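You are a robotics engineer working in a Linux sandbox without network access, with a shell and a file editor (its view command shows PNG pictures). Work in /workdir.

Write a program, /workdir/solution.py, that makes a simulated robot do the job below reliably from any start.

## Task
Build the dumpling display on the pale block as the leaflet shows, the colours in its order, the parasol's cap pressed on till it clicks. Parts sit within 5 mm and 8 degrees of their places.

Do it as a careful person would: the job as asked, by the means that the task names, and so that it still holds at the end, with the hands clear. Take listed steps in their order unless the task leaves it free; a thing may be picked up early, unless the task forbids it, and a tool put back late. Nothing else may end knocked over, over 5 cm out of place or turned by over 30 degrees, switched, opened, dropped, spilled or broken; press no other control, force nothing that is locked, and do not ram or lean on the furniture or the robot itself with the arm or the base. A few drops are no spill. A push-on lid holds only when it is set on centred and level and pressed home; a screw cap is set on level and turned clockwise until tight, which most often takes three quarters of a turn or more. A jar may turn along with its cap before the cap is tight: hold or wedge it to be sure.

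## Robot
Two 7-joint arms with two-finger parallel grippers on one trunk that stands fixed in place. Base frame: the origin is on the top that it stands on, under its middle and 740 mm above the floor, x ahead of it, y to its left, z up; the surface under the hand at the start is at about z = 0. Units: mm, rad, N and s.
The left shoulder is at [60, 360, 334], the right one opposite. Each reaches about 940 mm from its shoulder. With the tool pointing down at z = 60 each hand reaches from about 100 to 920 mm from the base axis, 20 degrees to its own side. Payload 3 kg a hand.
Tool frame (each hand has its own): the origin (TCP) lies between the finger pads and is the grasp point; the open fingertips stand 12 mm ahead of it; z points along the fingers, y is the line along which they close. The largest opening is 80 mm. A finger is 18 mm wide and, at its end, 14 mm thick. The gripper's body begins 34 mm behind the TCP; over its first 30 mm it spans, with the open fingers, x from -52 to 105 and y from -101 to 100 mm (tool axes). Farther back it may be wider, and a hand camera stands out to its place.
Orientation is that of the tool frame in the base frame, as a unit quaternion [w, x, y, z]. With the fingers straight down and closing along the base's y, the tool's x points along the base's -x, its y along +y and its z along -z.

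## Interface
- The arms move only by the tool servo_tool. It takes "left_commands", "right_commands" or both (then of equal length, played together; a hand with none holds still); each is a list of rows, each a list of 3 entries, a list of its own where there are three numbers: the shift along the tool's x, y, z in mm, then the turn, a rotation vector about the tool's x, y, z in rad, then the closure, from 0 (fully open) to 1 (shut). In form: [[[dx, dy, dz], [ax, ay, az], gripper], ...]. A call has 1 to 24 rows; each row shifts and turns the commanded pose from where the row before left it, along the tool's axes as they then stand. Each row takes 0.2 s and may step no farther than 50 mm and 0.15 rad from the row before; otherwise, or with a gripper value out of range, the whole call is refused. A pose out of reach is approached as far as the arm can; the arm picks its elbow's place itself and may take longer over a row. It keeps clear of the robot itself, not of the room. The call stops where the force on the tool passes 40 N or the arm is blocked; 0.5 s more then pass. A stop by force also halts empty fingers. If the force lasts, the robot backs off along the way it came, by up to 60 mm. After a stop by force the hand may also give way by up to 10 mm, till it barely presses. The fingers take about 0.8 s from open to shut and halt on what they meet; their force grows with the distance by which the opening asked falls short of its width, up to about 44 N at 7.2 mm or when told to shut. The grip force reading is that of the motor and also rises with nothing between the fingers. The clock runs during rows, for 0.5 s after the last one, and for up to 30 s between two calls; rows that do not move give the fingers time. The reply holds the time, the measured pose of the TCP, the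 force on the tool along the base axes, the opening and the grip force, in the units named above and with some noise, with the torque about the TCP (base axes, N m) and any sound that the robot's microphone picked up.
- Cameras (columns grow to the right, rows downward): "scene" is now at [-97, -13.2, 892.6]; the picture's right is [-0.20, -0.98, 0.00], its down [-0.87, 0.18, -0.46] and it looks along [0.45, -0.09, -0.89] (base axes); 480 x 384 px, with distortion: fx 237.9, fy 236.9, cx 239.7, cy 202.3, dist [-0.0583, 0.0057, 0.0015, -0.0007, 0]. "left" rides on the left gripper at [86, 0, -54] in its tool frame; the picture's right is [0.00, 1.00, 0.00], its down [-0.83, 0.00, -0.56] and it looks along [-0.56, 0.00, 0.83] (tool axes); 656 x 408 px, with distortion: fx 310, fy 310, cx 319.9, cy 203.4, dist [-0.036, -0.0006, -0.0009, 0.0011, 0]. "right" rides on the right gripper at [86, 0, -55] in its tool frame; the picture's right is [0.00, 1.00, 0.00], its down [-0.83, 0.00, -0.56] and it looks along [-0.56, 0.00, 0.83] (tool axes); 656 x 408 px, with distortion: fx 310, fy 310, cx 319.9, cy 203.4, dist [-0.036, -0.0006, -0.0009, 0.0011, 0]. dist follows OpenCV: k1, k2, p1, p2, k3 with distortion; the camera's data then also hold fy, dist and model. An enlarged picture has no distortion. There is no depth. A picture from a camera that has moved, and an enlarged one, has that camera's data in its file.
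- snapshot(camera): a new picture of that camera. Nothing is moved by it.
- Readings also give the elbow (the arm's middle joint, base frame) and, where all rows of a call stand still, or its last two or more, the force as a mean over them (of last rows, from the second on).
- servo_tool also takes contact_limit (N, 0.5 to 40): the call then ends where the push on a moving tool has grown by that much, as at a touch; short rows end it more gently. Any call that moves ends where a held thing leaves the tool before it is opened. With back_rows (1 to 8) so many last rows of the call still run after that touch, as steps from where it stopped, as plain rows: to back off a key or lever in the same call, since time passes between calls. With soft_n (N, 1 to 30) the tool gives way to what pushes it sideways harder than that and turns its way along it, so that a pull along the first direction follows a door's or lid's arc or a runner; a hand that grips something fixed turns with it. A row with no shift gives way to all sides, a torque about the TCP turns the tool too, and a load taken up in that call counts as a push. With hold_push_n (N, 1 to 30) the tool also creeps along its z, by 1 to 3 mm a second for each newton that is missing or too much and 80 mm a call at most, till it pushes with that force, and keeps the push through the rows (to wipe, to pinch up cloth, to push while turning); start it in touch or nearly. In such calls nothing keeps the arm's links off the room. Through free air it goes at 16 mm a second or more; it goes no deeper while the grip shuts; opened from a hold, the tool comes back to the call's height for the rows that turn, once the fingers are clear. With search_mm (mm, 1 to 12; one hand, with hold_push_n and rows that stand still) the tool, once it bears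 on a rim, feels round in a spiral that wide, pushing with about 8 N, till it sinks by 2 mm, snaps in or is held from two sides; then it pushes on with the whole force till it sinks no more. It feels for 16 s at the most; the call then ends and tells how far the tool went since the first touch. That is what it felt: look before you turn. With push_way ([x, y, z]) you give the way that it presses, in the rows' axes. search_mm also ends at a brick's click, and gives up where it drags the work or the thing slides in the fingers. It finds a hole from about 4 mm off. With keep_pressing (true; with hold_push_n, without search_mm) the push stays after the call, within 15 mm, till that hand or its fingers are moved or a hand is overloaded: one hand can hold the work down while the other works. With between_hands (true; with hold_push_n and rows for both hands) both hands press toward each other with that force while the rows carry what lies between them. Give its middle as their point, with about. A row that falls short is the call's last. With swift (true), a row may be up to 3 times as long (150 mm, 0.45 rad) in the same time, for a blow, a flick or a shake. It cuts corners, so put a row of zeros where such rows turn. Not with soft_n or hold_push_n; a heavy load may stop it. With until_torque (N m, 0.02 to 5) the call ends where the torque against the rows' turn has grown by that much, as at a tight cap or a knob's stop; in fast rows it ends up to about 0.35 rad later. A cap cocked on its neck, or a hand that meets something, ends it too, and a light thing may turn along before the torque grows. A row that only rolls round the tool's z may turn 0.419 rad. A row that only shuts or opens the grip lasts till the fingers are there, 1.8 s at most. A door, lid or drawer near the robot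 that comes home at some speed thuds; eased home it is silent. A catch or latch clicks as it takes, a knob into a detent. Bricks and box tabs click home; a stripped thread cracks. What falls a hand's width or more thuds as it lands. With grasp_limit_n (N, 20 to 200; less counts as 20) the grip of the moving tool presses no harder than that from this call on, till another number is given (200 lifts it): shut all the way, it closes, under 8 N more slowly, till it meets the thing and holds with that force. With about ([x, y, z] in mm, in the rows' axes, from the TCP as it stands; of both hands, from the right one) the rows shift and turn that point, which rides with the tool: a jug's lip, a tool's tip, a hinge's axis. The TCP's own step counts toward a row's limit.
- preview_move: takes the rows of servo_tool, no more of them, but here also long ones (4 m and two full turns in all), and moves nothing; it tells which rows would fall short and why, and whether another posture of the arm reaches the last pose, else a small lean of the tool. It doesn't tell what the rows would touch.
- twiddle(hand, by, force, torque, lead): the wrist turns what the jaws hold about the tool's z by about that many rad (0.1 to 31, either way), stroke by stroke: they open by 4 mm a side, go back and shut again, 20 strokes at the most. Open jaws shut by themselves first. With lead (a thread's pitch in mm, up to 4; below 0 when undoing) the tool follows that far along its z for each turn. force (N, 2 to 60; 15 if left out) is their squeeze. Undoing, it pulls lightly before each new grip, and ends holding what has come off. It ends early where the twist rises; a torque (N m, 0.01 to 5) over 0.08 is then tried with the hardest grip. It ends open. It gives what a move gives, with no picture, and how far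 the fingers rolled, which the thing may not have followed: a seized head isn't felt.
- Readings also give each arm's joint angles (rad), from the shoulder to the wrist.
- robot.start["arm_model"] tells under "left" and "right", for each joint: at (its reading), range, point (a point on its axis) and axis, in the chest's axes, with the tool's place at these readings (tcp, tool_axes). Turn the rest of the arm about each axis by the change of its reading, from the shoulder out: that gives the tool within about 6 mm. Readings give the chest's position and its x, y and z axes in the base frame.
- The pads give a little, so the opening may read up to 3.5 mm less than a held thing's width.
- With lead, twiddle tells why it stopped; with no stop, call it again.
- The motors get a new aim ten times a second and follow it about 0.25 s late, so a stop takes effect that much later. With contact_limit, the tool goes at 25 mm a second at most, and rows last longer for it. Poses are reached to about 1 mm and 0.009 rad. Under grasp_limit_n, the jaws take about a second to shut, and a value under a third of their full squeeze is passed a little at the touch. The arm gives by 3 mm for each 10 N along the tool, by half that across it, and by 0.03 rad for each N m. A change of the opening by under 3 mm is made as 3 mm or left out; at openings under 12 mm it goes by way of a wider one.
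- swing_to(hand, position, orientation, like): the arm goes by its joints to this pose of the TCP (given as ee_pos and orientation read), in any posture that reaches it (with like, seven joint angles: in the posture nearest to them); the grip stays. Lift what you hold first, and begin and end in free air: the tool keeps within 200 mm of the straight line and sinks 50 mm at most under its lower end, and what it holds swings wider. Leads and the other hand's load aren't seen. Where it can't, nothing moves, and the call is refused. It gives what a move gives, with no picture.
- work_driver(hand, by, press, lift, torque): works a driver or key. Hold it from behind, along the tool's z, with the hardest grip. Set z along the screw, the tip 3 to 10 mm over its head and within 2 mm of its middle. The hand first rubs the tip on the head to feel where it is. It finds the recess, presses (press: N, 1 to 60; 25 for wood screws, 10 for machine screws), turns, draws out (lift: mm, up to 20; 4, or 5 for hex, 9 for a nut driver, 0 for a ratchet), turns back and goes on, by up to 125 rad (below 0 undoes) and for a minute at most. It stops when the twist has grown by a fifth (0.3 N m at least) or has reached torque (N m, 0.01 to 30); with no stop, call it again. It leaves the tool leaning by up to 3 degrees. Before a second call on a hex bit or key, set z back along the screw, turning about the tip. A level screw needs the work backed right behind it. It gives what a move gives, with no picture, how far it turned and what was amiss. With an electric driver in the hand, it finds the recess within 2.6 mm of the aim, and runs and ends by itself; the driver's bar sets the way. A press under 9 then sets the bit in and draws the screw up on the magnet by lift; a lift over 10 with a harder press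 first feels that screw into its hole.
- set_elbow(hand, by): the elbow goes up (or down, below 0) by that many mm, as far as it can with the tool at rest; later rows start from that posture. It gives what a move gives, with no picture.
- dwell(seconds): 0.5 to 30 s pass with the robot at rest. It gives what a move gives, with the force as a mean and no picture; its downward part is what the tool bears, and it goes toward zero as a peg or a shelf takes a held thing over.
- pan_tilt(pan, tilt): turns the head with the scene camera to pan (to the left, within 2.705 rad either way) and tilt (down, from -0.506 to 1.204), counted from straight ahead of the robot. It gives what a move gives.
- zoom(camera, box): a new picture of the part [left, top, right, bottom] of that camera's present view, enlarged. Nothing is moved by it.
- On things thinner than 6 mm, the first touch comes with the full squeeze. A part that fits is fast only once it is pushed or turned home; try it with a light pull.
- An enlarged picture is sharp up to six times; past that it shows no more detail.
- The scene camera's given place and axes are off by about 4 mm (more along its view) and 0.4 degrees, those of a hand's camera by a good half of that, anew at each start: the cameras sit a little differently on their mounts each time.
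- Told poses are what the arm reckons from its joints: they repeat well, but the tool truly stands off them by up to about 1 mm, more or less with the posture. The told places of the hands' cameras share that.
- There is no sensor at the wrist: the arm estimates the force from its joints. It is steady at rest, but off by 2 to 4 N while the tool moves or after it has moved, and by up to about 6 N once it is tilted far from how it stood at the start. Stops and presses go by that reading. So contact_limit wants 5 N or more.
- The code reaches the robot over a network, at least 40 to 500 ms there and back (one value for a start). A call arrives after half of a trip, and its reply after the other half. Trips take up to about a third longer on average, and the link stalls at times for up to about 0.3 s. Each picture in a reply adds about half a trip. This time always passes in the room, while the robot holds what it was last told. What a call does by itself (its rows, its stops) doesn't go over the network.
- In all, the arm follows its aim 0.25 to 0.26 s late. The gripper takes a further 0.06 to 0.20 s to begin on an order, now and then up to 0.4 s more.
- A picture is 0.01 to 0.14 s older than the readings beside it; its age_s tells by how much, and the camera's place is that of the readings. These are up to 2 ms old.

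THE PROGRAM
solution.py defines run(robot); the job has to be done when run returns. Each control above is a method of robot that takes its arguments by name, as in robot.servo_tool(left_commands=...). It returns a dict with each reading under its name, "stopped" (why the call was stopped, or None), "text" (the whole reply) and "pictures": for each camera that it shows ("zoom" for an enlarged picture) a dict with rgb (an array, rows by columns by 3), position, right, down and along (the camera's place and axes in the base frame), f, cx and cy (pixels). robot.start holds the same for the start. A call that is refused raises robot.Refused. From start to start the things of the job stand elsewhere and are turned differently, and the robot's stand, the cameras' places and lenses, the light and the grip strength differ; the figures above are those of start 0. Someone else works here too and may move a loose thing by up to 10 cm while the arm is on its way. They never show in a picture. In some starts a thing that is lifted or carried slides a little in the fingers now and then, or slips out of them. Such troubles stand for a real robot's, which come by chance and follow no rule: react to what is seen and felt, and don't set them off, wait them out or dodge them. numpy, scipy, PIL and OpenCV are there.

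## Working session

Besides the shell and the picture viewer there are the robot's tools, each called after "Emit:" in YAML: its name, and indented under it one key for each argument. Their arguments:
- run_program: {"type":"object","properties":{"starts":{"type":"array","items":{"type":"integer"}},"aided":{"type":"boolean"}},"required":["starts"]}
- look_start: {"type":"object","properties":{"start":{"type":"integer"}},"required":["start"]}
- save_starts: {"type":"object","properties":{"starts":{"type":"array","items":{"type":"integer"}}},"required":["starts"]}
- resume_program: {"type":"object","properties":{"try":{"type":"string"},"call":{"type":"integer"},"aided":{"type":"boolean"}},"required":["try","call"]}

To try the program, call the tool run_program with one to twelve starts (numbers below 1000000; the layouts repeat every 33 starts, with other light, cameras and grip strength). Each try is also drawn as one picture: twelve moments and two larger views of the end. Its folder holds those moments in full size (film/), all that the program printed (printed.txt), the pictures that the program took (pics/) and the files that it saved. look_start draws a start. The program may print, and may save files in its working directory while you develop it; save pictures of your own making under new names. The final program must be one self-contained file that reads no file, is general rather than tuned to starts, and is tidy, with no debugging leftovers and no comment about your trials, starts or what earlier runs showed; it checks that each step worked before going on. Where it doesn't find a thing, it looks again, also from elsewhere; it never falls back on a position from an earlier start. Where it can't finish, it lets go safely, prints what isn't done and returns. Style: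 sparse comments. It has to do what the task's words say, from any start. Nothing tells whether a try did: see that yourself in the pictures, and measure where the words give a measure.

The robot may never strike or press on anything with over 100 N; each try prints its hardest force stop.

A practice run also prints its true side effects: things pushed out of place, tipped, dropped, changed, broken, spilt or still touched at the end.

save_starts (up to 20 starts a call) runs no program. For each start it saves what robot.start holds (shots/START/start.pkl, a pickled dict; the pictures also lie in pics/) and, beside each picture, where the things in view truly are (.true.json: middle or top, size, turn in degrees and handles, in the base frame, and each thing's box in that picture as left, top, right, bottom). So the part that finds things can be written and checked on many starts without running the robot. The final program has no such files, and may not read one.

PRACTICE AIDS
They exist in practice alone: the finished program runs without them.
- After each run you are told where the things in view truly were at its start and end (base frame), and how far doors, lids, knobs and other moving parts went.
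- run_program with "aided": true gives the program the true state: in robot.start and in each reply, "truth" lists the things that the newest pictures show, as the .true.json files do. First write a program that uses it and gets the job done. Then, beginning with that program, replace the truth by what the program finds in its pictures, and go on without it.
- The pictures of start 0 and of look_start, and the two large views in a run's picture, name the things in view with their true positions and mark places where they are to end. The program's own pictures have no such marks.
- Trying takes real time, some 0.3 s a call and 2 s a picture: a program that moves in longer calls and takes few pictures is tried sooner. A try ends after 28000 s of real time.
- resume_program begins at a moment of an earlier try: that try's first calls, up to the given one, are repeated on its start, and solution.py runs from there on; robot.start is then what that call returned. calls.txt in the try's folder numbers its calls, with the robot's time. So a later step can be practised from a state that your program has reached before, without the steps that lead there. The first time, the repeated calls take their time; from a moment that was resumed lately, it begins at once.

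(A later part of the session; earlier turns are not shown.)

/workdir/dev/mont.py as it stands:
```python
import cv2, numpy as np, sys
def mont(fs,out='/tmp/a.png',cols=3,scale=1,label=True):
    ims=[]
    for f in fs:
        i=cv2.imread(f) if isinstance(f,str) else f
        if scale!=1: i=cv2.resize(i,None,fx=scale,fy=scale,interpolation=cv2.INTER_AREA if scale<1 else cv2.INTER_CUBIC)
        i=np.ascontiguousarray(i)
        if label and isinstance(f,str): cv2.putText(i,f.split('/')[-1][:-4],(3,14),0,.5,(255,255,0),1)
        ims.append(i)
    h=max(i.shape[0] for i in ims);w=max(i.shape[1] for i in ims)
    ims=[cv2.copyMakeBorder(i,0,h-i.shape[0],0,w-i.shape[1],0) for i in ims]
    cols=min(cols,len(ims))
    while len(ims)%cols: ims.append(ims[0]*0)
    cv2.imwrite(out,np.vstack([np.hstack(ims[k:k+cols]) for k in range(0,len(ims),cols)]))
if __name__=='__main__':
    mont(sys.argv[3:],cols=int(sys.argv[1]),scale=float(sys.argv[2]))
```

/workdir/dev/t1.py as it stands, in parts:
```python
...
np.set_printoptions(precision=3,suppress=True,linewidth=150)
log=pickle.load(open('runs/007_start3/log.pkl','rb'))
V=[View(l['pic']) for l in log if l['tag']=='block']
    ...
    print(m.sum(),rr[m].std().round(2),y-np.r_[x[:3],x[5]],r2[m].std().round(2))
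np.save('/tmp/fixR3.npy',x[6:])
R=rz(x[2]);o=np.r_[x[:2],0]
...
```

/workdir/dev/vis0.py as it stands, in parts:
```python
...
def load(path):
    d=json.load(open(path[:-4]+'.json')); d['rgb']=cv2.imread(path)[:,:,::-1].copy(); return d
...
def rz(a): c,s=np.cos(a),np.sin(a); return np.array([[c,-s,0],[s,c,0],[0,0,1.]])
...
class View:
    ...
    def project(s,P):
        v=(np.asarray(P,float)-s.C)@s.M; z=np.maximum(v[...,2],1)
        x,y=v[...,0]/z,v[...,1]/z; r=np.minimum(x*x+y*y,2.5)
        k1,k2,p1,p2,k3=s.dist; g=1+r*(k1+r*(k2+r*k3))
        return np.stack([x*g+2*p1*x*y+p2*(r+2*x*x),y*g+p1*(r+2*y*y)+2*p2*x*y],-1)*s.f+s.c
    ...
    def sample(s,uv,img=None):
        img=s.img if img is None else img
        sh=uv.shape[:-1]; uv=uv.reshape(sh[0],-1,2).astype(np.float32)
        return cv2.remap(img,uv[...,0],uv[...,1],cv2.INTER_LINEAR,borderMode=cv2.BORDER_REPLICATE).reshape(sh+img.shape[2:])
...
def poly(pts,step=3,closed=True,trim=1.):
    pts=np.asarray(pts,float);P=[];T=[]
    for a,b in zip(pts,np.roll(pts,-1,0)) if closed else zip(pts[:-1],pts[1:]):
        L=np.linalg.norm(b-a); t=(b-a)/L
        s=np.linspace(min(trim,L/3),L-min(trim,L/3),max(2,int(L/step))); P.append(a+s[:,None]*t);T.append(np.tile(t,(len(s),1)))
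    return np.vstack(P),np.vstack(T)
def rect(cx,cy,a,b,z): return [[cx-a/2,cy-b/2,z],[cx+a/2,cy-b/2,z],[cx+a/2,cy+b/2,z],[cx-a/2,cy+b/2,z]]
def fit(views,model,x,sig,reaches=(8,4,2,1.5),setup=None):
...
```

View /tmp/a.png

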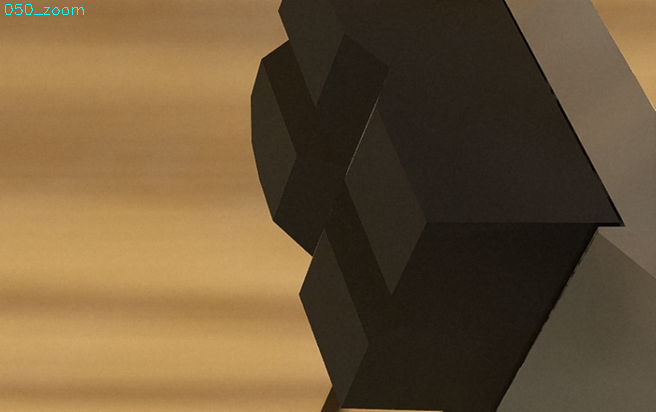

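```bash
cd /workdir; cat > dev/t3.py <<'E'
import sys; sys.path.insert(0,'dev')
from vis0 import *
from mont import mont
np.set_printoptions(precision=2,suppress=True,linewidth=150)
log=pickle.load(open('runs/007_start3/log.pkl','rb'))
log2=pickle.load(open('runs/009_start3/log.pkl','rb'))
fix=np.load('/tmp/fixR3.npy')
def rectify(v,o,ax,ay,xr,yr,res,grid=10):
    a,b=np.meshgrid(np.arange(xr[0],xr[1],res),np.arange(yr[1],yr[0],-res))
    P=np.array(o)+a[...,None]*ax+b[...,None]*ay
    im=v.sample(v.project(P),v.rgb)[:,:,::-1].copy()
    im=np.clip(255*(im/255.)**.7,0,255).astype(np.uint8)
    for g in range(int(np.ceil(yr[0]/grid))*grid,yr[1],grid):
        y=int(round((yr[1]-g)/res)); cv2.line(im,(0,y),(12,y),(255,255,0)); cv2.putText(im,str(g),(14,y+4),0,.35,(255,255,0))
    for g in range(int(np.ceil(xr[0]/grid))*grid,xr[1],grid):
        x=int(round((g-xr[0])/res)); cv2.line(im,(x,0),(x,12),(255,255,0)); cv2.putText(im,str(g),(x-8,24),0,.35,(255,255,0))
    return im
if __name__=='__main__':
    K=[View(l['pic'],fix) for l in log if l['tag'].startswith('rack') and l['side']=='right']
    def model(x,v):
        P,T=poly(rect(0,0,180,110,32)); R=rz(x[2]); return P@R.T+[x[0],x[1],0],T@R.T
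    x,r,w=fit(K,model,[415,-437,np.radians(-81)],[5,5,.05],(6,4,2,2)); print(x[:2],np.degrees(x[2]))
    R=rz(x[2]);o=np.r_[x[:2],0];Z=np.array([0,0,1.])
    a=rectify(K[3],o+32*Z,R[:,0],R[:,1],(-95,95),(-60,60),.2)
    b=rectify(K[1],o-35*R[:,1],R[:,0],Z,(-95,95),(20,170),.2)
    c=rectify(K[1],o+29*R[:,1],R[:,0],Z,(-95,95),(20,140),.2)
    S=[View(l['pic']) for l in log if l['tag'] in('rs',)]
    d=rectify(S[0],o+47.5*R[:,0],R[:,1],Z,(10,55),(140,205),.1,5)
    e=rectify(S[0],o-67.5*R[:,0],R[:,1],Z,(-55,-10),(135,170),.1,5)
    mont([a,b,c,np.hstack([d,cv2.copyMakeBorder(e,0,300,0,0,0)])],cols=2)
E
python3 dev/t3.py
```

```text
[ 415.78 -436.56] -81.25016490676212
```

View /tmp/a.png

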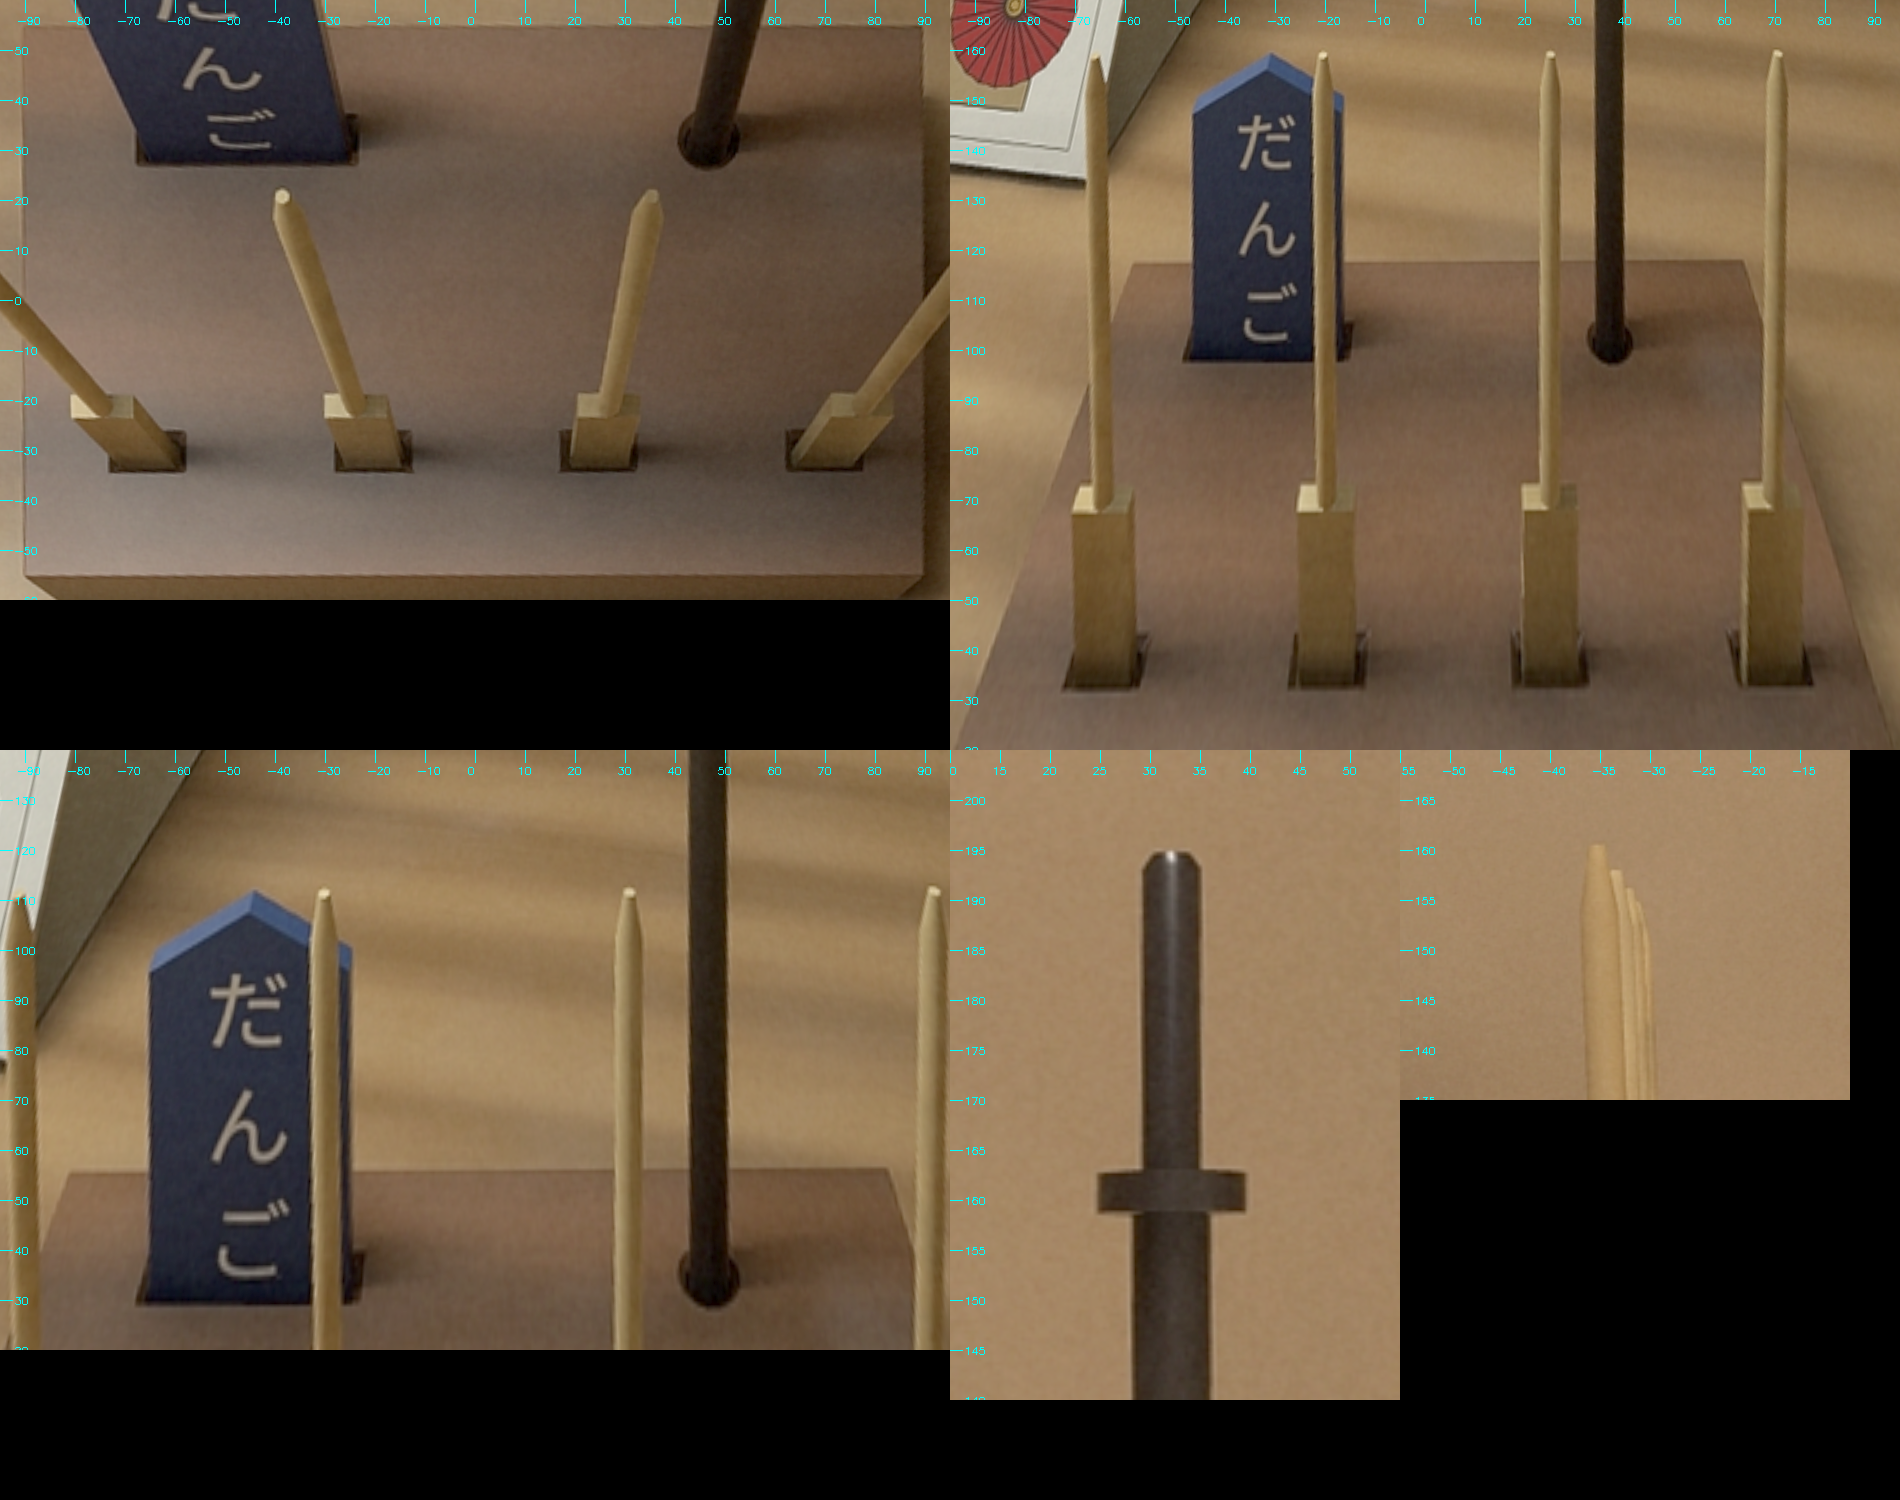

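```bash
cd /workdir; ls; ls dev runs; cat dev/base0.py; cat dev/vis0.py
```

```text
dev
pics
runs
shots
solution.py
start0
dev:
base0.py
mont.py
t1.py
t2.py
t3.py
vis0.py

runs:
002_start1
004_start3
005_start3
006_start3
007_start3
008_start3
009_start3
010_start3
011_start3
import numpy as np, cv2, time, pickle
from scipy.spatial.transform import Rotation as Rot
def quatR(q): return Rot.from_quat([q[1],q[2],q[3],q[0]]).as_matrix()
DOWN=np.diag([-1.,1,-1])
def ori(yaw=0,lean=0,roll=0):
    return Rot.from_euler('z',yaw,degrees=True).as_matrix()@DOWN@Rot.from_euler('y',-lean,degrees=True).as_matrix()@Rot.from_euler('x',roll,degrees=True).as_matrix()
CAMP=np.array([86,0,-54.5]);CAMA=np.array([-.563,0,.826])
def view(target,dist,yaw,lean,roll=0):
    R=ori(yaw,lean,roll); return np.array(target)-R@(CAMP+CAMA*dist),R
LOG=[]
class Arm:
    def __init__(s,robot,side):
        s.robot=robot;s.side=side;s.g=0;s.read(robot.start);s.cp,s.cR=s.p,s.R;s.pic=robot.start.get('pictures',{}).get(side)
    def read(s,r):
        s.r=r
        s.p=np.array(r[s.side+'_ee_pos']);s.R=quatR(r[s.side+'_orientation'])
    def go(s,p=None,R=None,g=None,step=45,tail=0,**kw):
        p=s.cp if p is None else np.array(p,float)
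        R=s.cR if R is None else R
        if g is not None: s.g=g
        w=Rot.from_matrix(s.cR.T@R).as_rotvec()
        n=max(1,int(np.ceil(max(np.linalg.norm(p-s.cp)/step,np.linalg.norm(w)/.14))))
        rows=[];Rc=s.cR.copy()
        for i in range(n):
            rows.append([(Rc.T@(p-s.cp)/n).tolist(),(w/n).tolist(),s.g]);Rc=Rc@Rot.from_rotvec(w/n).as_matrix()
        rows+=[[[0,0,0],[0,0,0],s.g]]*tail
        for i in range(0,len(rows),24):
            t=time.time()
            r=s.robot.servo_tool(**{s.side+'_commands':rows[i:i+24]},**kw)
        s.read(r); s.cp,s.cR=p,R
        if r['stopped']: s.cp,s.cR=s.p,s.R; print(r['text'])
        print(s.side,'t',r['t'],'p',s.p,'err',np.round(s.p-p,1),np.round(Rot.from_matrix(s.R.T@R).as_rotvec(),4),r['stopped'],'w',r[s.side+'_gripper_width'],'F',r[s.side+'_contact_force'])
        return r
    def snap(s,tag=''):
        s.pic=s.robot.snapshot(camera=s.side)['pictures'][s.side]
        LOG.append(dict(tag=tag,side=s.side,pic=s.pic,r=s.r)); return s.pic
    def zoom(s,P,k,tag=''):
        Rc=s.R@np.array([[0,1,0],[-.826,0,-.563],[-.563,0,.826]]).T
        v=Rc.T@(np.array(P)-s.p-s.R@CAMP); u=v[:2]/v[2]; u=u*(1-.036*u@u)*310+[320,203.4]
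        w,h=328/k,204/k
        u=np.clip(u,[w,h],[656-w,408-h])
        pic=s.robot.zoom(camera=s.side,box=[int(u[0]-w),int(u[1]-h),int(u[0]+w),int(u[1]+h)])['pictures']['zoom']
        LOG.append(dict(tag=tag,side=s.side,pic=pic,r=s.r)); return pic
def save(): pickle.dump(LOG,open('log.pkl','wb'))
import numpy as np, cv2, json, glob, pickle
from scipy.spatial.transform import Rotation as Rot
def load(path):
    d=json.load(open(path[:-4]+'.json')); d['rgb']=cv2.imread(path)[:,:,::-1].copy(); return d
def rotv(w): return cv2.Rodrigues(np.asarray(w,float))[0]
def rz(a): c,s=np.cos(a),np.sin(a); return np.array([[c,-s,0],[s,c,0],[0,0,1.]])
def unit(v): return v/np.linalg.norm(v,axis=-1,keepdims=True)
class View:
    def __init__(s,pic,fix=np.zeros(6)):
        s.rgb=pic['rgb']; s.h,s.w=s.rgb.shape[:2]
        s.C0=np.array(pic['position'],float)
        u,_,vt=np.linalg.svd(np.array([pic['right'],pic['down'],pic['along']],float).T); s.M0=u@vt
        s.f=np.array([pic['f'],pic.get('fy',pic['f'])]); s.c=np.array([pic['cx'],pic['cy']])
        s.dist=np.array(pic.get('dist',np.zeros(5)),float)
        s.img=np.sqrt(cv2.GaussianBlur(s.rgb.astype(np.float32),(0,0),.6)+4)
        s.mount(fix)
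    def mount(s,fix):
        s.C=s.C0+s.M0@fix[:3]; s.M=s.M0@rotv(fix[3:6]); return s
    def project(s,P):
        v=(np.asarray(P,float)-s.C)@s.M; z=np.maximum(v[...,2],1)
        x,y=v[...,0]/z,v[...,1]/z; r=np.minimum(x*x+y*y,2.5)
        k1,k2,p1,p2,k3=s.dist; g=1+r*(k1+r*(k2+r*k3))
        return np.stack([x*g+2*p1*x*y+p2*(r+2*x*x),y*g+p1*(r+2*y*y)+2*p2*x*y],-1)*s.f+s.c
    def ray(s,uv):
        uv=np.asarray(uv,float); K=np.array([[s.f[0],0,s.c[0]],[0,s.f[1],s.c[1]],[0,0,1]])
        p=cv2.undistortPoints(uv.reshape(-1,1,2),K,s.dist).reshape(uv.shape)
        return unit(np.concatenate([p,np.ones(p.shape[:-1]+(1,))],-1)@s.M.T)
    def plane(s,uv,z):
        d=s.ray(uv); return s.C+d*((z-s.C[2])/d[...,2])[...,None]
    def sample(s,uv,img=None):
        img=s.img if img is None else img
        sh=uv.shape[:-1]; uv=uv.reshape(sh[0],-1,2).astype(np.float32)
        return cv2.remap(img,uv[...,0],uv[...,1],cv2.INTER_LINEAR,borderMode=cv2.BORDER_REPLICATE).reshape(sh+img.shape[2:])
    def edges(s,P,T,reach):
        u=s.project(P); t=unit(s.project(P+.1*T)-u+1e-9); n=t[:,::-1]*[1,-1]
        o=np.arange(-reach-1.5,reach+1.6,.5)
        pr=sum(s.sample(u[:,None]+n[:,None]*o[:,None]+t[:,None]*k) for k in (-1.5,0,1.5))/3
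        g=np.linalg.norm(pr[:,2:]-pr[:,:-2],axis=2); o=o[1:-1]
        pk=(g[:,1:-1]>=g[:,2:])&(g[:,1:-1]>g[:,:-2])
        i=np.argmax(g[:,1:-1]*pk*np.exp(-.5*(o[1:-1]/reach)**2),1)+1; k=np.arange(len(u))
        a,b,c=g[k,i-1],g[k,i],g[k,i+1]
        d=o[i]+.5*np.clip(.5*(a-c)/np.minimum(a-2*b+c,-1e-6),-1,1)
        ok=pk.any(1)&(u>2).all(1)&(u<[s.w-3,s.h-3]).all(1)
        return u+n*d[:,None],n,np.clip(b/.5,0,1)**2*ok
def poly(pts,step=3,closed=True,trim=1.):
    pts=np.asarray(pts,float);P=[];T=[]
    for a,b in zip(pts,np.roll(pts,-1,0)) if closed else zip(pts[:-1],pts[1:]):
        L=np.linalg.norm(b-a); t=(b-a)/L
        s=np.linspace(min(trim,L/3),L-min(trim,L/3),max(2,int(L/step))); P.append(a+s[:,None]*t);T.append(np.tile(t,(len(s),1)))
    return np.vstack(P),np.vstack(T)
def rect(cx,cy,a,b,z): return [[cx-a/2,cy-b/2,z],[cx+a/2,cy-b/2,z],[cx+a/2,cy+b/2,z],[cx-a/2,cy+b/2,z]]
def fit(views,model,x,sig,reaches=(8,4,2,1.5),setup=None):
    x=np.array(x,float);x0=x.copy();sig=np.array(sig,float)
    for reach in reaches:
        if setup: setup(x)
        obs=[v.edges(*model(x,v),reach) for v in views]
        w0=np.concatenate([o[2] for o in obs])
        def res(x):
            if setup: setup(x)
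            return np.concatenate([((v.project(model(x,v)[0])-o[0])*o[1]).sum(1) for v,o in zip(views,obs)])
        r=res(x); J=np.stack([(res(x+np.eye(len(x))[i]*sig[i]*1e-3)-r)*1e3 for i in range(len(x))],1)
        d=np.zeros(len(x))
        for c in np.geomspace(reach,max(.4,reach/5),6):
            w=w0/(1+((r+J@d)/c)**2)**2
            d=-np.linalg.solve(J.T@(J*w[:,None])+np.eye(len(x)),J.T@(w*r)+(x-x0)/sig)
        x=x+d*sig
    r=res(x)
    return x,r,w0
def draw(v,P,name=None,k=2,col=(0,255,0),im=None):
    if im is None: im=cv2.resize(v.rgb[:,:,::-1],None,fx=k,fy=k,interpolation=cv2.INTER_CUBIC)
    for u in v.project(P):
        if np.abs(u).max()<5000: cv2.circle(im,tuple(np.round((u+.5)*k-.5).astype(int)),1 if k>1 else 0,col,-1)
    if name: cv2.imwrite(name,im)
    return im
```

```bash
cd /workdir; cat dev/t1.py; cat dev/t2.py; cat dev/t3.py; cat dev/mont.py; ls shots/3 shots/3/pics; python3 -c "
import pickle
s=pickle.load(open('shots/3/start.pkl','rb'))
for k,v in s.items():
    if k!='pictures': print(k,v)
print({k:{a:(b if a!='rgb' else b.shape) for a,b in v.items()} for k,v in s['pictures'].items()})
"
```

```text
import sys; sys.path.insert(0,'dev')
from vis0 import *
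from mont import mont
np.set_printoptions(precision=3,suppress=True,linewidth=150)
log=pickle.load(open('runs/007_start3/log.pkl','rb'))
V=[View(l['pic']) for l in log if l['tag']=='block']
Z=[View(l['pic']) for l in log if l['tag']=='blockz']
def model(x,v):
    P,T=poly(rect(0,0,1,1,0),step=.012,trim=.02); P=P*[x[3],x[4],1]+[0,0,x[5]]
    R=rz(x[2]); return P@R.T+[x[0],x[1],0],T@R.T
def setup(x):
    for v in V+Z: v.mount(x[6:])
for free in (1,.001):
  x,r,w=fit(V,model,[360,-95,-np.pi/2,360,96,32,0,0,0,0,0,0],[10,10,.1,20*free,20*free,10,3,3,3,.005,.005,.005],(10,6,4,2,1.5,1.5),setup)
  print(x,np.degrees(x[9:]))
  for v,rr,ww in zip(V,r.reshape(len(V),-1),w.reshape(len(V),-1)):
    m=(ww>.5)&(abs(rr)<1.5)
    y,r2,w2=fit([v],lambda y,v:model(np.r_[y[:3],x[3:5],y[3]],v),np.r_[x[:3],x[5]],[10,10,.1,10],(2,1.5))
    print(m.sum(),rr[m].std().round(2),y-np.r_[x[:3],x[5]],r2[m].std().round(2))
np.save('/tmp/fixR3.npy',x[6:])
R=rz(x[2]);o=np.r_[x[:2],0]
v=V[0]
print((v.plane(np.array([[114.5,160],[174,145],[220,145],[265,145],[310,145],[340,144],[374,144]])/.75,32)-o)@R)
# rectified
ims=[]
for v in (Z[0],Z[1],Z[4],V[0],V[1]):
    a,b=np.meshgrid(np.arange(-185,185,.2),np.arange(25,-12,-.2)); P=np.stack([a,b,a*0+x[5]],-1)@R.T+o
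    ims.append(v.sample(v.project(P),v.rgb)[:,:,::-1])
cv2.imwrite('/tmp/a.png',np.vstack(ims))
for a0 in (-87,-33,21,75):
  for v in Z[:2]:
    def m2(y,v):
        P,T=poly(rect(0,0,1,1,0),step=.08,trim=.15); P=P*[y[2],y[3],1]+[y[0],y[1],y[4]]
        return P@R.T+o,T@R.T
    y1=fit([v],m2,[a0,0,12,4.8,x[5]-1.5],[3,3,1,1,.001],(4,3,2,2))[0]
    y2=fit([v],m2,[*y1[:2],15,7.8,x[5]],[3,3,1,1,.001],(2,2))[0]
    print(y1,y2)
import sys; sys.path.insert(0,'dev')
from vis0 import *
from mont import mont
np.set_printoptions(precision=0,suppress=True,linewidth=150)
ims=[]
for s in range(33):
    d=pickle.load(open(f'shots/{s}/start.pkl','rb')); v=View(d['pictures']['scene'])
    T=json.load(open(f'shots/{s}/pics/000_scene.true.json'))['things']
    st=np.array([t['centre'] for t in T if 'stick' in t['name']]); be=np.array([t['centre'] for t in T if 'dump' in t['name']])
    y,x=np.meshgrid(np.arange(450,-850,-2.7),np.arange(800,-20,-2.7)); P=np.stack([x,y,x*0+10],-1)
    im=v.sample(v.project(P),v.rgb)[:,:,::-1].copy()
    for gx in range(0,800,100):
        for gy in range(-800,450,100): cv2.circle(im,(int((450-gy)/2.7),int((800-gx)/2.7)),1,(255,255,0) if gy and gx!=500 else (0,0,255),-1)
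    cv2.putText(im,str(s),(5,20),0,.7,(255,0,0),2); ims.append(im)
mont(ims[:20],'/tmp/a.png',4); mont(ims[20:],'/tmp/b.png',4)
import sys; sys.path.insert(0,'dev')
from vis0 import *
from mont import mont
np.set_printoptions(precision=2,suppress=True,linewidth=150)
log=pickle.load(open('runs/007_start3/log.pkl','rb'))
log2=pickle.load(open('runs/009_start3/log.pkl','rb'))
fix=np.load('/tmp/fixR3.npy')
def rectify(v,o,ax,ay,xr,yr,res,grid=10):
    a,b=np.meshgrid(np.arange(xr[0],xr[1],res),np.arange(yr[1],yr[0],-res))
    P=np.array(o)+a[...,None]*ax+b[...,None]*ay
    im=v.sample(v.project(P),v.rgb)[:,:,::-1].copy()
    im=np.clip(255*(im/255.)**.7,0,255).astype(np.uint8)
    for g in range(int(np.ceil(yr[0]/grid))*grid,yr[1],grid):
        y=int(round((yr[1]-g)/res)); cv2.line(im,(0,y),(12,y),(255,255,0)); cv2.putText(im,str(g),(14,y+4),0,.35,(255,255,0))
    for g in range(int(np.ceil(xr[0]/grid))*grid,xr[1],grid):
        x=int(round((g-xr[0])/res)); cv2.line(im,(x,0),(x,12),(255,255,0)); cv2.putText(im,str(g),(x-8,24),0,.35,(255,255,0))
    return im
if __name__=='__main__':
    K=[View(l['pic'],fix) for l in log if l['tag'].startswith('rack') and l['side']=='right']
    def model(x,v):
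        P,T=poly(rect(0,0,180,110,32)); R=rz(x[2]); return P@R.T+[x[0],x[1],0],T@R.T
    x,r,w=fit(K,model,[415,-437,np.radians(-81)],[5,5,.05],(6,4,2,2)); print(x[:2],np.degrees(x[2]))
    R=rz(x[2]);o=np.r_[x[:2],0];Z=np.array([0,0,1.])
    a=rectify(K[3],o+32*Z,R[:,0],R[:,1],(-95,95),(-60,60),.2)
    b=rectify(K[1],o-35*R[:,1],R[:,0],Z,(-95,95),(20,170),.2)
    c=rectify(K[1],o+29*R[:,1],R[:,0],Z,(-95,95),(20,140),.2)
    S=[View(l['pic']) for l in log if l['tag'] in('rs',)]
    d=rectify(S[0],o+47.5*R[:,0],R[:,1],Z,(10,55),(140,205),.1,5)
    e=rectify(S[0],o-67.5*R[:,0],R[:,1],Z,(-55,-10),(135,170),.1,5)
    mont([a,b,c,np.hstack([d,cv2.copyMakeBorder(e,0,300,0,0,0)])],cols=2)
import cv2, numpy as np, sys
def mont(fs,out='/tmp/a.png',cols=3,scale=1,label=True):
    ims=[]
    for f in fs:
        i=cv2.imread(f) if isinstance(f,str) else f
        if scale!=1: i=cv2.resize(i,None,fx=scale,fy=scale,interpolation=cv2.INTER_AREA if scale<1 else cv2.INTER_CUBIC)
        i=np.ascontiguousarray(i)
        if label and isinstance(f,str): cv2.putText(i,f.split('/')[-1][:-4],(3,14),0,.5,(255,255,0),1)
        ims.append(i)
    h=max(i.shape[0] for i in ims);w=max(i.shape[1] for i in ims)
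    ims=[cv2.copyMakeBorder(i,0,h-i.shape[0],0,w-i.shape[1],0) for i in ims]
    cols=min(cols,len(ims))
    while len(ims)%cols: ims.append(ims[0]*0)
    cv2.imwrite(out,np.vstack([np.hstack(ims[k:k+cols]) for k in range(0,len(ims),cols)]))
if __name__=='__main__':
    mont(sys.argv[3:],cols=int(sys.argv[1]),scale=float(sys.argv[2]))
shots/3:
pics
start.pkl

shots/3/pics:
000_left.json
000_left.png
000_left.true.json
000_right.json
000_right.png
000_right.true.json
000_scene.json
000_scene.png
000_scene.true.json
stopped None
text t: 0.0
left_ee_pos: [591.1, 259.0, 339.4]
left_orientation: [0.0, 0.0, 1.0, 0.0]
left_contact_force: [0.0, 0.0, 0.0]
left_wrist_torque: [0.0, 0.0, 0.0]
left_gripper_width: 79.9
left_grip_force: 0.2
left_joint angles: [0.117, -0.026, 0.07, 2.08, 0.002, 1.086, 0.187]
left_elbow: [132.9, 346.1, 651.9]
right_ee_pos: [579.6, -343.2, 300.6]
right_orientation: [0.0, 0.0, 1.0, 0.0]
right_contact_force: [0.0, 0.0, 0.0]
right_wrist_torque: [0.0, 0.0, 0.0]
right_gripper_width: 79.9
right_grip_force: 0.0
right_joint angles: [0.028, -0.049, 0.005, 2.211, 0.0, 0.977, 0.033]
right_elbow: [126.9, -358.0, 654.0]
chest position: [-0.0, -0.0, 334.2]
chest axes: [[1.0, 0.0, 0.0], [0.0, 1.0, 0.0], [0.0, 0.0, 1.0]]
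head pan, tilt: [-0.15, 1.063]
t 0.0
left_ee_pos [591.1, 259.0, 339.4]
left_orientation [0.0, 0.0, 1.0, 0.0]
left_contact_force [0.0, 0.0, 0.0]
left_wrist_torque [0.0, 0.0, 0.0]
left_gripper_width 79.9
left_grip_force 0.2
left_joint angles [0.117, -0.026, 0.07, 2.08, 0.002, 1.086, 0.187]
left_elbow [132.9, 346.1, 651.9]
right_ee_pos [579.6, -343.2, 300.6]
right_orientation [0.0, 0.0, 1.0, 0.0]
right_contact_force [0.0, 0.0, 0.0]
right_wrist_torque [0.0, 0.0, 0.0]
right_gripper_width 79.9
right_grip_force 0.0
right_joint angles [0.028, -0.049, 0.005, 2.211, 0.0, 0.977, 0.033]
right_elbow [126.9, -358.0, 654.0]
chest position [-0.0, -0.0, 334.2]
chest axes [[1.0, 0.0, 0.0], [0.0, 1.0, 0.0], [0.0, 0.0, 1.0]]
head pan, tilt [-0.15, 1.063]
arm_model {'left': {'at': [0.11729, -0.02583, 0.06999, 2.08113, 0.00209, 1.08647, 0.18605], 'range': [[-2.86234, 2.86234], [-1.72788, 1.72788], [-2.86234, 2.86234], [0.10472, 3.03687], [-2.86234, 2.86234], [-0.57596, 3.12414], [-3.64774, 2.07694]], 'point': [[60.0, 360.0, 0.0], [60.0, 360.0, 0.0], [51.9, 361.0, 315.9], [132.9, 345.6, 318.1], [504.6, 275.4, 212.2], [504.6, 275.4, 212.2], [591.0, 259.1, 105.2]], 'axis': [[0.0, 0.0, -1.0], [0.1171, 0.9931, 0.0], [0.0257, -0.003, -0.9997], [0.1862, 0.9825, 0.0018], [-0.8696, 0.1639, 0.4658], [0.1852, 0.9827, -0.0001], [0.0001, 0.0, 1.0]], 'slides': [False, False, False, False, False, False, False], 'tcp': [591.0, 259.1, 5.2], 'tool_axes': [[-1.0, 0.0002, 0.0001], [0.0002, 1.0, 0.0], [-0.0001, 0.0, -1.0]]}, 'right': {'at': [0.0281, -0.04817, 0.00454, 2.21151, -0.00017, 0.97756, 0.03299], 'range': [[-2.86234, 2.86234], [-1.72788, 1.72788], [-2.86234, 2.86234], [0.10472, 3.03687], [-2.86234, 2.86234], [-0.57596, 3.12414], [-3.64774, 2.07694]], 'point': [[60.0, -360.0, 0.0], [60.0, -360.0, 0.0], [44.8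, -360.4, 315.7], [127.2, -357.7, 319.6], [491.6, -345.9, 173.6], [491.6, -345.9, 173.6], [579.6, -343.0, 66.6]], 'axis': [[0.0, 0.0, 1.0], [-0.0281, 0.9996, 0.0], [-0.0481, -0.0014, 0.9988], [-0.0326, 0.9995, -0.0002], [0.829, 0.0269, -0.5586], [-0.0326, 0.9995, -0.0003], [0.0006, -0.0003, -1.0]], 'slides': [False, False, False, False, False, False, False], 'tcp': [579.7, -343.1, -33.4], 'tool_axes': [[-1.0, 0.0003, -0.0006], [0.0003, 1.0, -0.0003], [0.0006, -0.0003, -1.0]]}}
{'scene': {'position': array([-94.5,  -9.9, 894.5]), 'right': array([-0.1494, -0.9888,  0.    ]), 'down': array([-0.8638,  0.1305, -0.4867]), 'along': array([ 0.4812, -0.0727, -0.8736]), 'f': 245.6, 'cx': 239.7, 'cy': 202.3, 'fy': 244.6, 'dist': array([-0.0583,  0.0057,  0.0015, -0.0007,  0.    ]), 'model': 'radial', 'age_s': 0.081, 'rgb': (384, 480, 3)}, 'right': {'position': array([ 493.9, -342.3,  355.4]), 'right': array([-3.e-04,  1.e+00, -2.e-04]), 'down': array([8.268e-01, 3.000e-04, 5.626e-01]), 'along': array([ 0.5626,  0.    , -0.8268]), 'f': 310.0, 'cx': 319.9, 'cy': 203.4, 'fy': 310.0, 'dist': array([-0.036 , -0.0006, -0.0009,  0.0011,  0.    ]), 'model': 'radial', 'age_s': 0.085, 'rgb': (408, 656, 3)}, 'left': {'position': array([506. , 259.1, 394. ]), 'right': array([-3.e-04,  1.e+00, -1.e-04]), 'down': array([8.272e-01, 2.000e-04, 5.619e-01]), 'along': array([ 0.5619,  0.    , -0.8272]), 'f': 310.0, 'cx': 319.9, 'cy': 203.4, 'fy': 310.0, 'dist': array([-0.036 , -0.0006, -0.0009,  0.0011,  0.    ]), 'model': 'radial', 'age_s': 0.088, 'rgb': (408, 656, 3)}}
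```

```bash
cd /workdir; python3 dev/t2.py; ls pics start0/pics; cat shots/3/pics/000_scene.true.json | head -c 3500; cat runs/007_start3/calls.txt | head -60
```

```text
pics:

start0/pics:
000_left.json
000_left.png
000_right.json
000_right.png
000_scene.json
000_scene.png
{"time_s": 0.0, "things": [{"name": "bamboo stick", "centre": [372.0, -378.0, 85.0], "size": [11.0, 4.0, 150.0], "yaw": -81.0, "tilt": 2, "foot_top_z": [10.0, 160.0], "box": [309, 177, 321, 195]}, {"name": "bamboo stick", "centre": [379.0, -422.0, 85.0], "size": [11.0, 4.0, 150.0], "yaw": -81.0, "tilt": 2, "foot_top_z": [10.0, 160.0], "box": [319, 174, 332, 192]}, {"name": "bamboo stick", "centre": [386.0, -467.0, 85.0], "size": [11.0, 4.0, 150.0], "yaw": -81.0, "tilt": 2, "foot_top_z": [10.0, 160.0], "box": [329, 171, 342, 189]}, {"name": "bamboo stick", "centre": [393.0, -511.0, 85.0], "size": [11.0, 4.0, 150.0], "yaw": -81.0, "tilt": 2, "foot_top_z": [10.0, 160.0], "box": [338, 169, 352, 187]}, {"name": "green dumpling", "centre": [281.0, 209.0, 18.0], "size": [32.0, 32.0, 27.0], "yaw": -102.0, "tilt": 0, "foot_top_z": [4.0, 31.0], "box": [164, 233, 173, 242]}, {"name": "white dumpling", "centre": [415.0, 245.0, 18.0], "size": [32.0, 32.0, 27.0], "yaw": -102.0, "tilt": 0, "foot_top_z": [4.0, 31.0], "box": [155, 204, 163, 212]}, {"name": "pink dumpling", "centre": [245.0, 343.0, 18.0], "size": [32.0, 32.0, 27.0], "yaw": -102.0, "tilt": 0, "foot_top_z": [4.0, 31.0], "box": [128, 247, 137, 256]}, {"name": "brown dumpling", "centre": [341.0, 197.0, 18.0], "size": [32.0, 32.0, 27.0], "yaw": -102.0, "tilt": 0, "foot_top_z": [4.0, 31.0], "box": [167, 218, 175, 227]}, {"name": "yellow dumpling", "centre": [305.0, 331.0, 18.0], "size": [32.0, 32.0, 27.0], "yaw": -102.0, "tilt": 0, "foot_top_z": [4.0, 31.0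], "box": [132, 232, 141, 241]}, {"name": "green dumpling", "centre": [366.0, 318.0, 18.0], "size": [32.0, 32.0, 27.0], "yaw": -102.0, "tilt": 0, "foot_top_z": [4.0, 31.0], "box": [136, 217, 145, 226]}, {"name": "green dumpling", "centre": [232.0, 282.0, 18.0], "size": [32.0, 32.0, 27.0], "yaw": -102.0, "tilt": 0, "foot_top_z": [4.0, 31.0], "box": [144, 248, 153, 257]}, {"name": "white dumpling", "centre": [354.0, 257.0, 18.0], "size": [32.0, 32.0, 27.0], "yaw": -102.0, "tilt": 0, "foot_top_z": [4.0, 31.0], "box": [151, 218, 159, 226]}, {"name": "pink dumpling", "centre": [402.0, 184.0, 18.0], "size": [32.0, 32.0, 27.0], "yaw": -102.0, "tilt": 0, "foot_top_z": [4.0, 31.0], "box": [170, 205, 178, 213]}, {"name": "brown dumpling", "centre": [220.0, 221.0, 18.0], "size": [32.0, 32.0, 27.0], "yaw": -102.0, "tilt": 0, "foot_top_z": [4.0, 31.0], "box": [161, 249, 170, 258]}, {"name": "yellow dumpling", "centre": [427.0, 306.0, 18.0], "size": [32.0, 32.0, 27.0], "yaw": -102.0, "tilt": 0, "foot_top_z": [4.0, 31.0], "box": [140, 203, 148, 212]}, {"name": "green dumpling", "centre": [293.0, 270.0, 18.0], "size": [32.0, 32.0, 27.0], "yaw": -102.0, "tilt": 0, "foot_top_z": [4.0, 31.0], "box": [147, 232, 157, 241]}]}1 2.0 s servo_tool
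2 3.5 s servo_tool
3 3.5 s snapshot
4 3.6 s zoom
5 4.8 s servo_tool
6 4.8 s snapshot
7 4.9 s zoom
8 6.9 s servo_tool
9 6.9 s snapshot
10 7.0 s zoom
11 10.2 s servo_tool
12 10.2 s snapshot
13 10.3 s zoom
14 12.1 s servo_tool
15 12.1 s snapshot
16 12.2 s zoom
17 17.4 s servo_tool
18 17.4 s snapshot
19 17.5 s zoom
20 20.4 s servo_tool
21 20.5 s snapshot
22 20.6 s zoom
23 22.0 s servo_tool
24 23.5 s servo_tool
25 23.6 s zoom
26 25.5 s servo_tool
27 25.6 s zoom
28 27.6 s servo_tool
29 27.6 s zoom
30 29.2 s servo_tool
31 31.1 s servo_tool
32 32.5 s servo_tool
33 32.6 s snapshot
34 32.6 s zoom
35 37.0 s servo_tool
36 38.2 s servo_tool
37 38.2 s snapshot
38 38.3 s zoom
39 39.7 s servo_tool
40 42.1 s servo_tool
41 44.1 s servo_tool
42 46.7 s servo_tool
43 46.7 s snapshot
44 46.8 s zoom
45 46.9 s zoom
46 47.0 s zoom
47 47.0 s zoom
48 49.4 s servo_tool
49 50.8 s servo_tool
50 50.9 s snapshot
51 50.9 s zoom
52 51.0 s zoom
53 53.2 s servo_tool
54 53.2 s snapshot
55 53.3 s zoom
56 54.1 s servo_tool
57 54.1 s snapshot
58 54.2 s zoom
```

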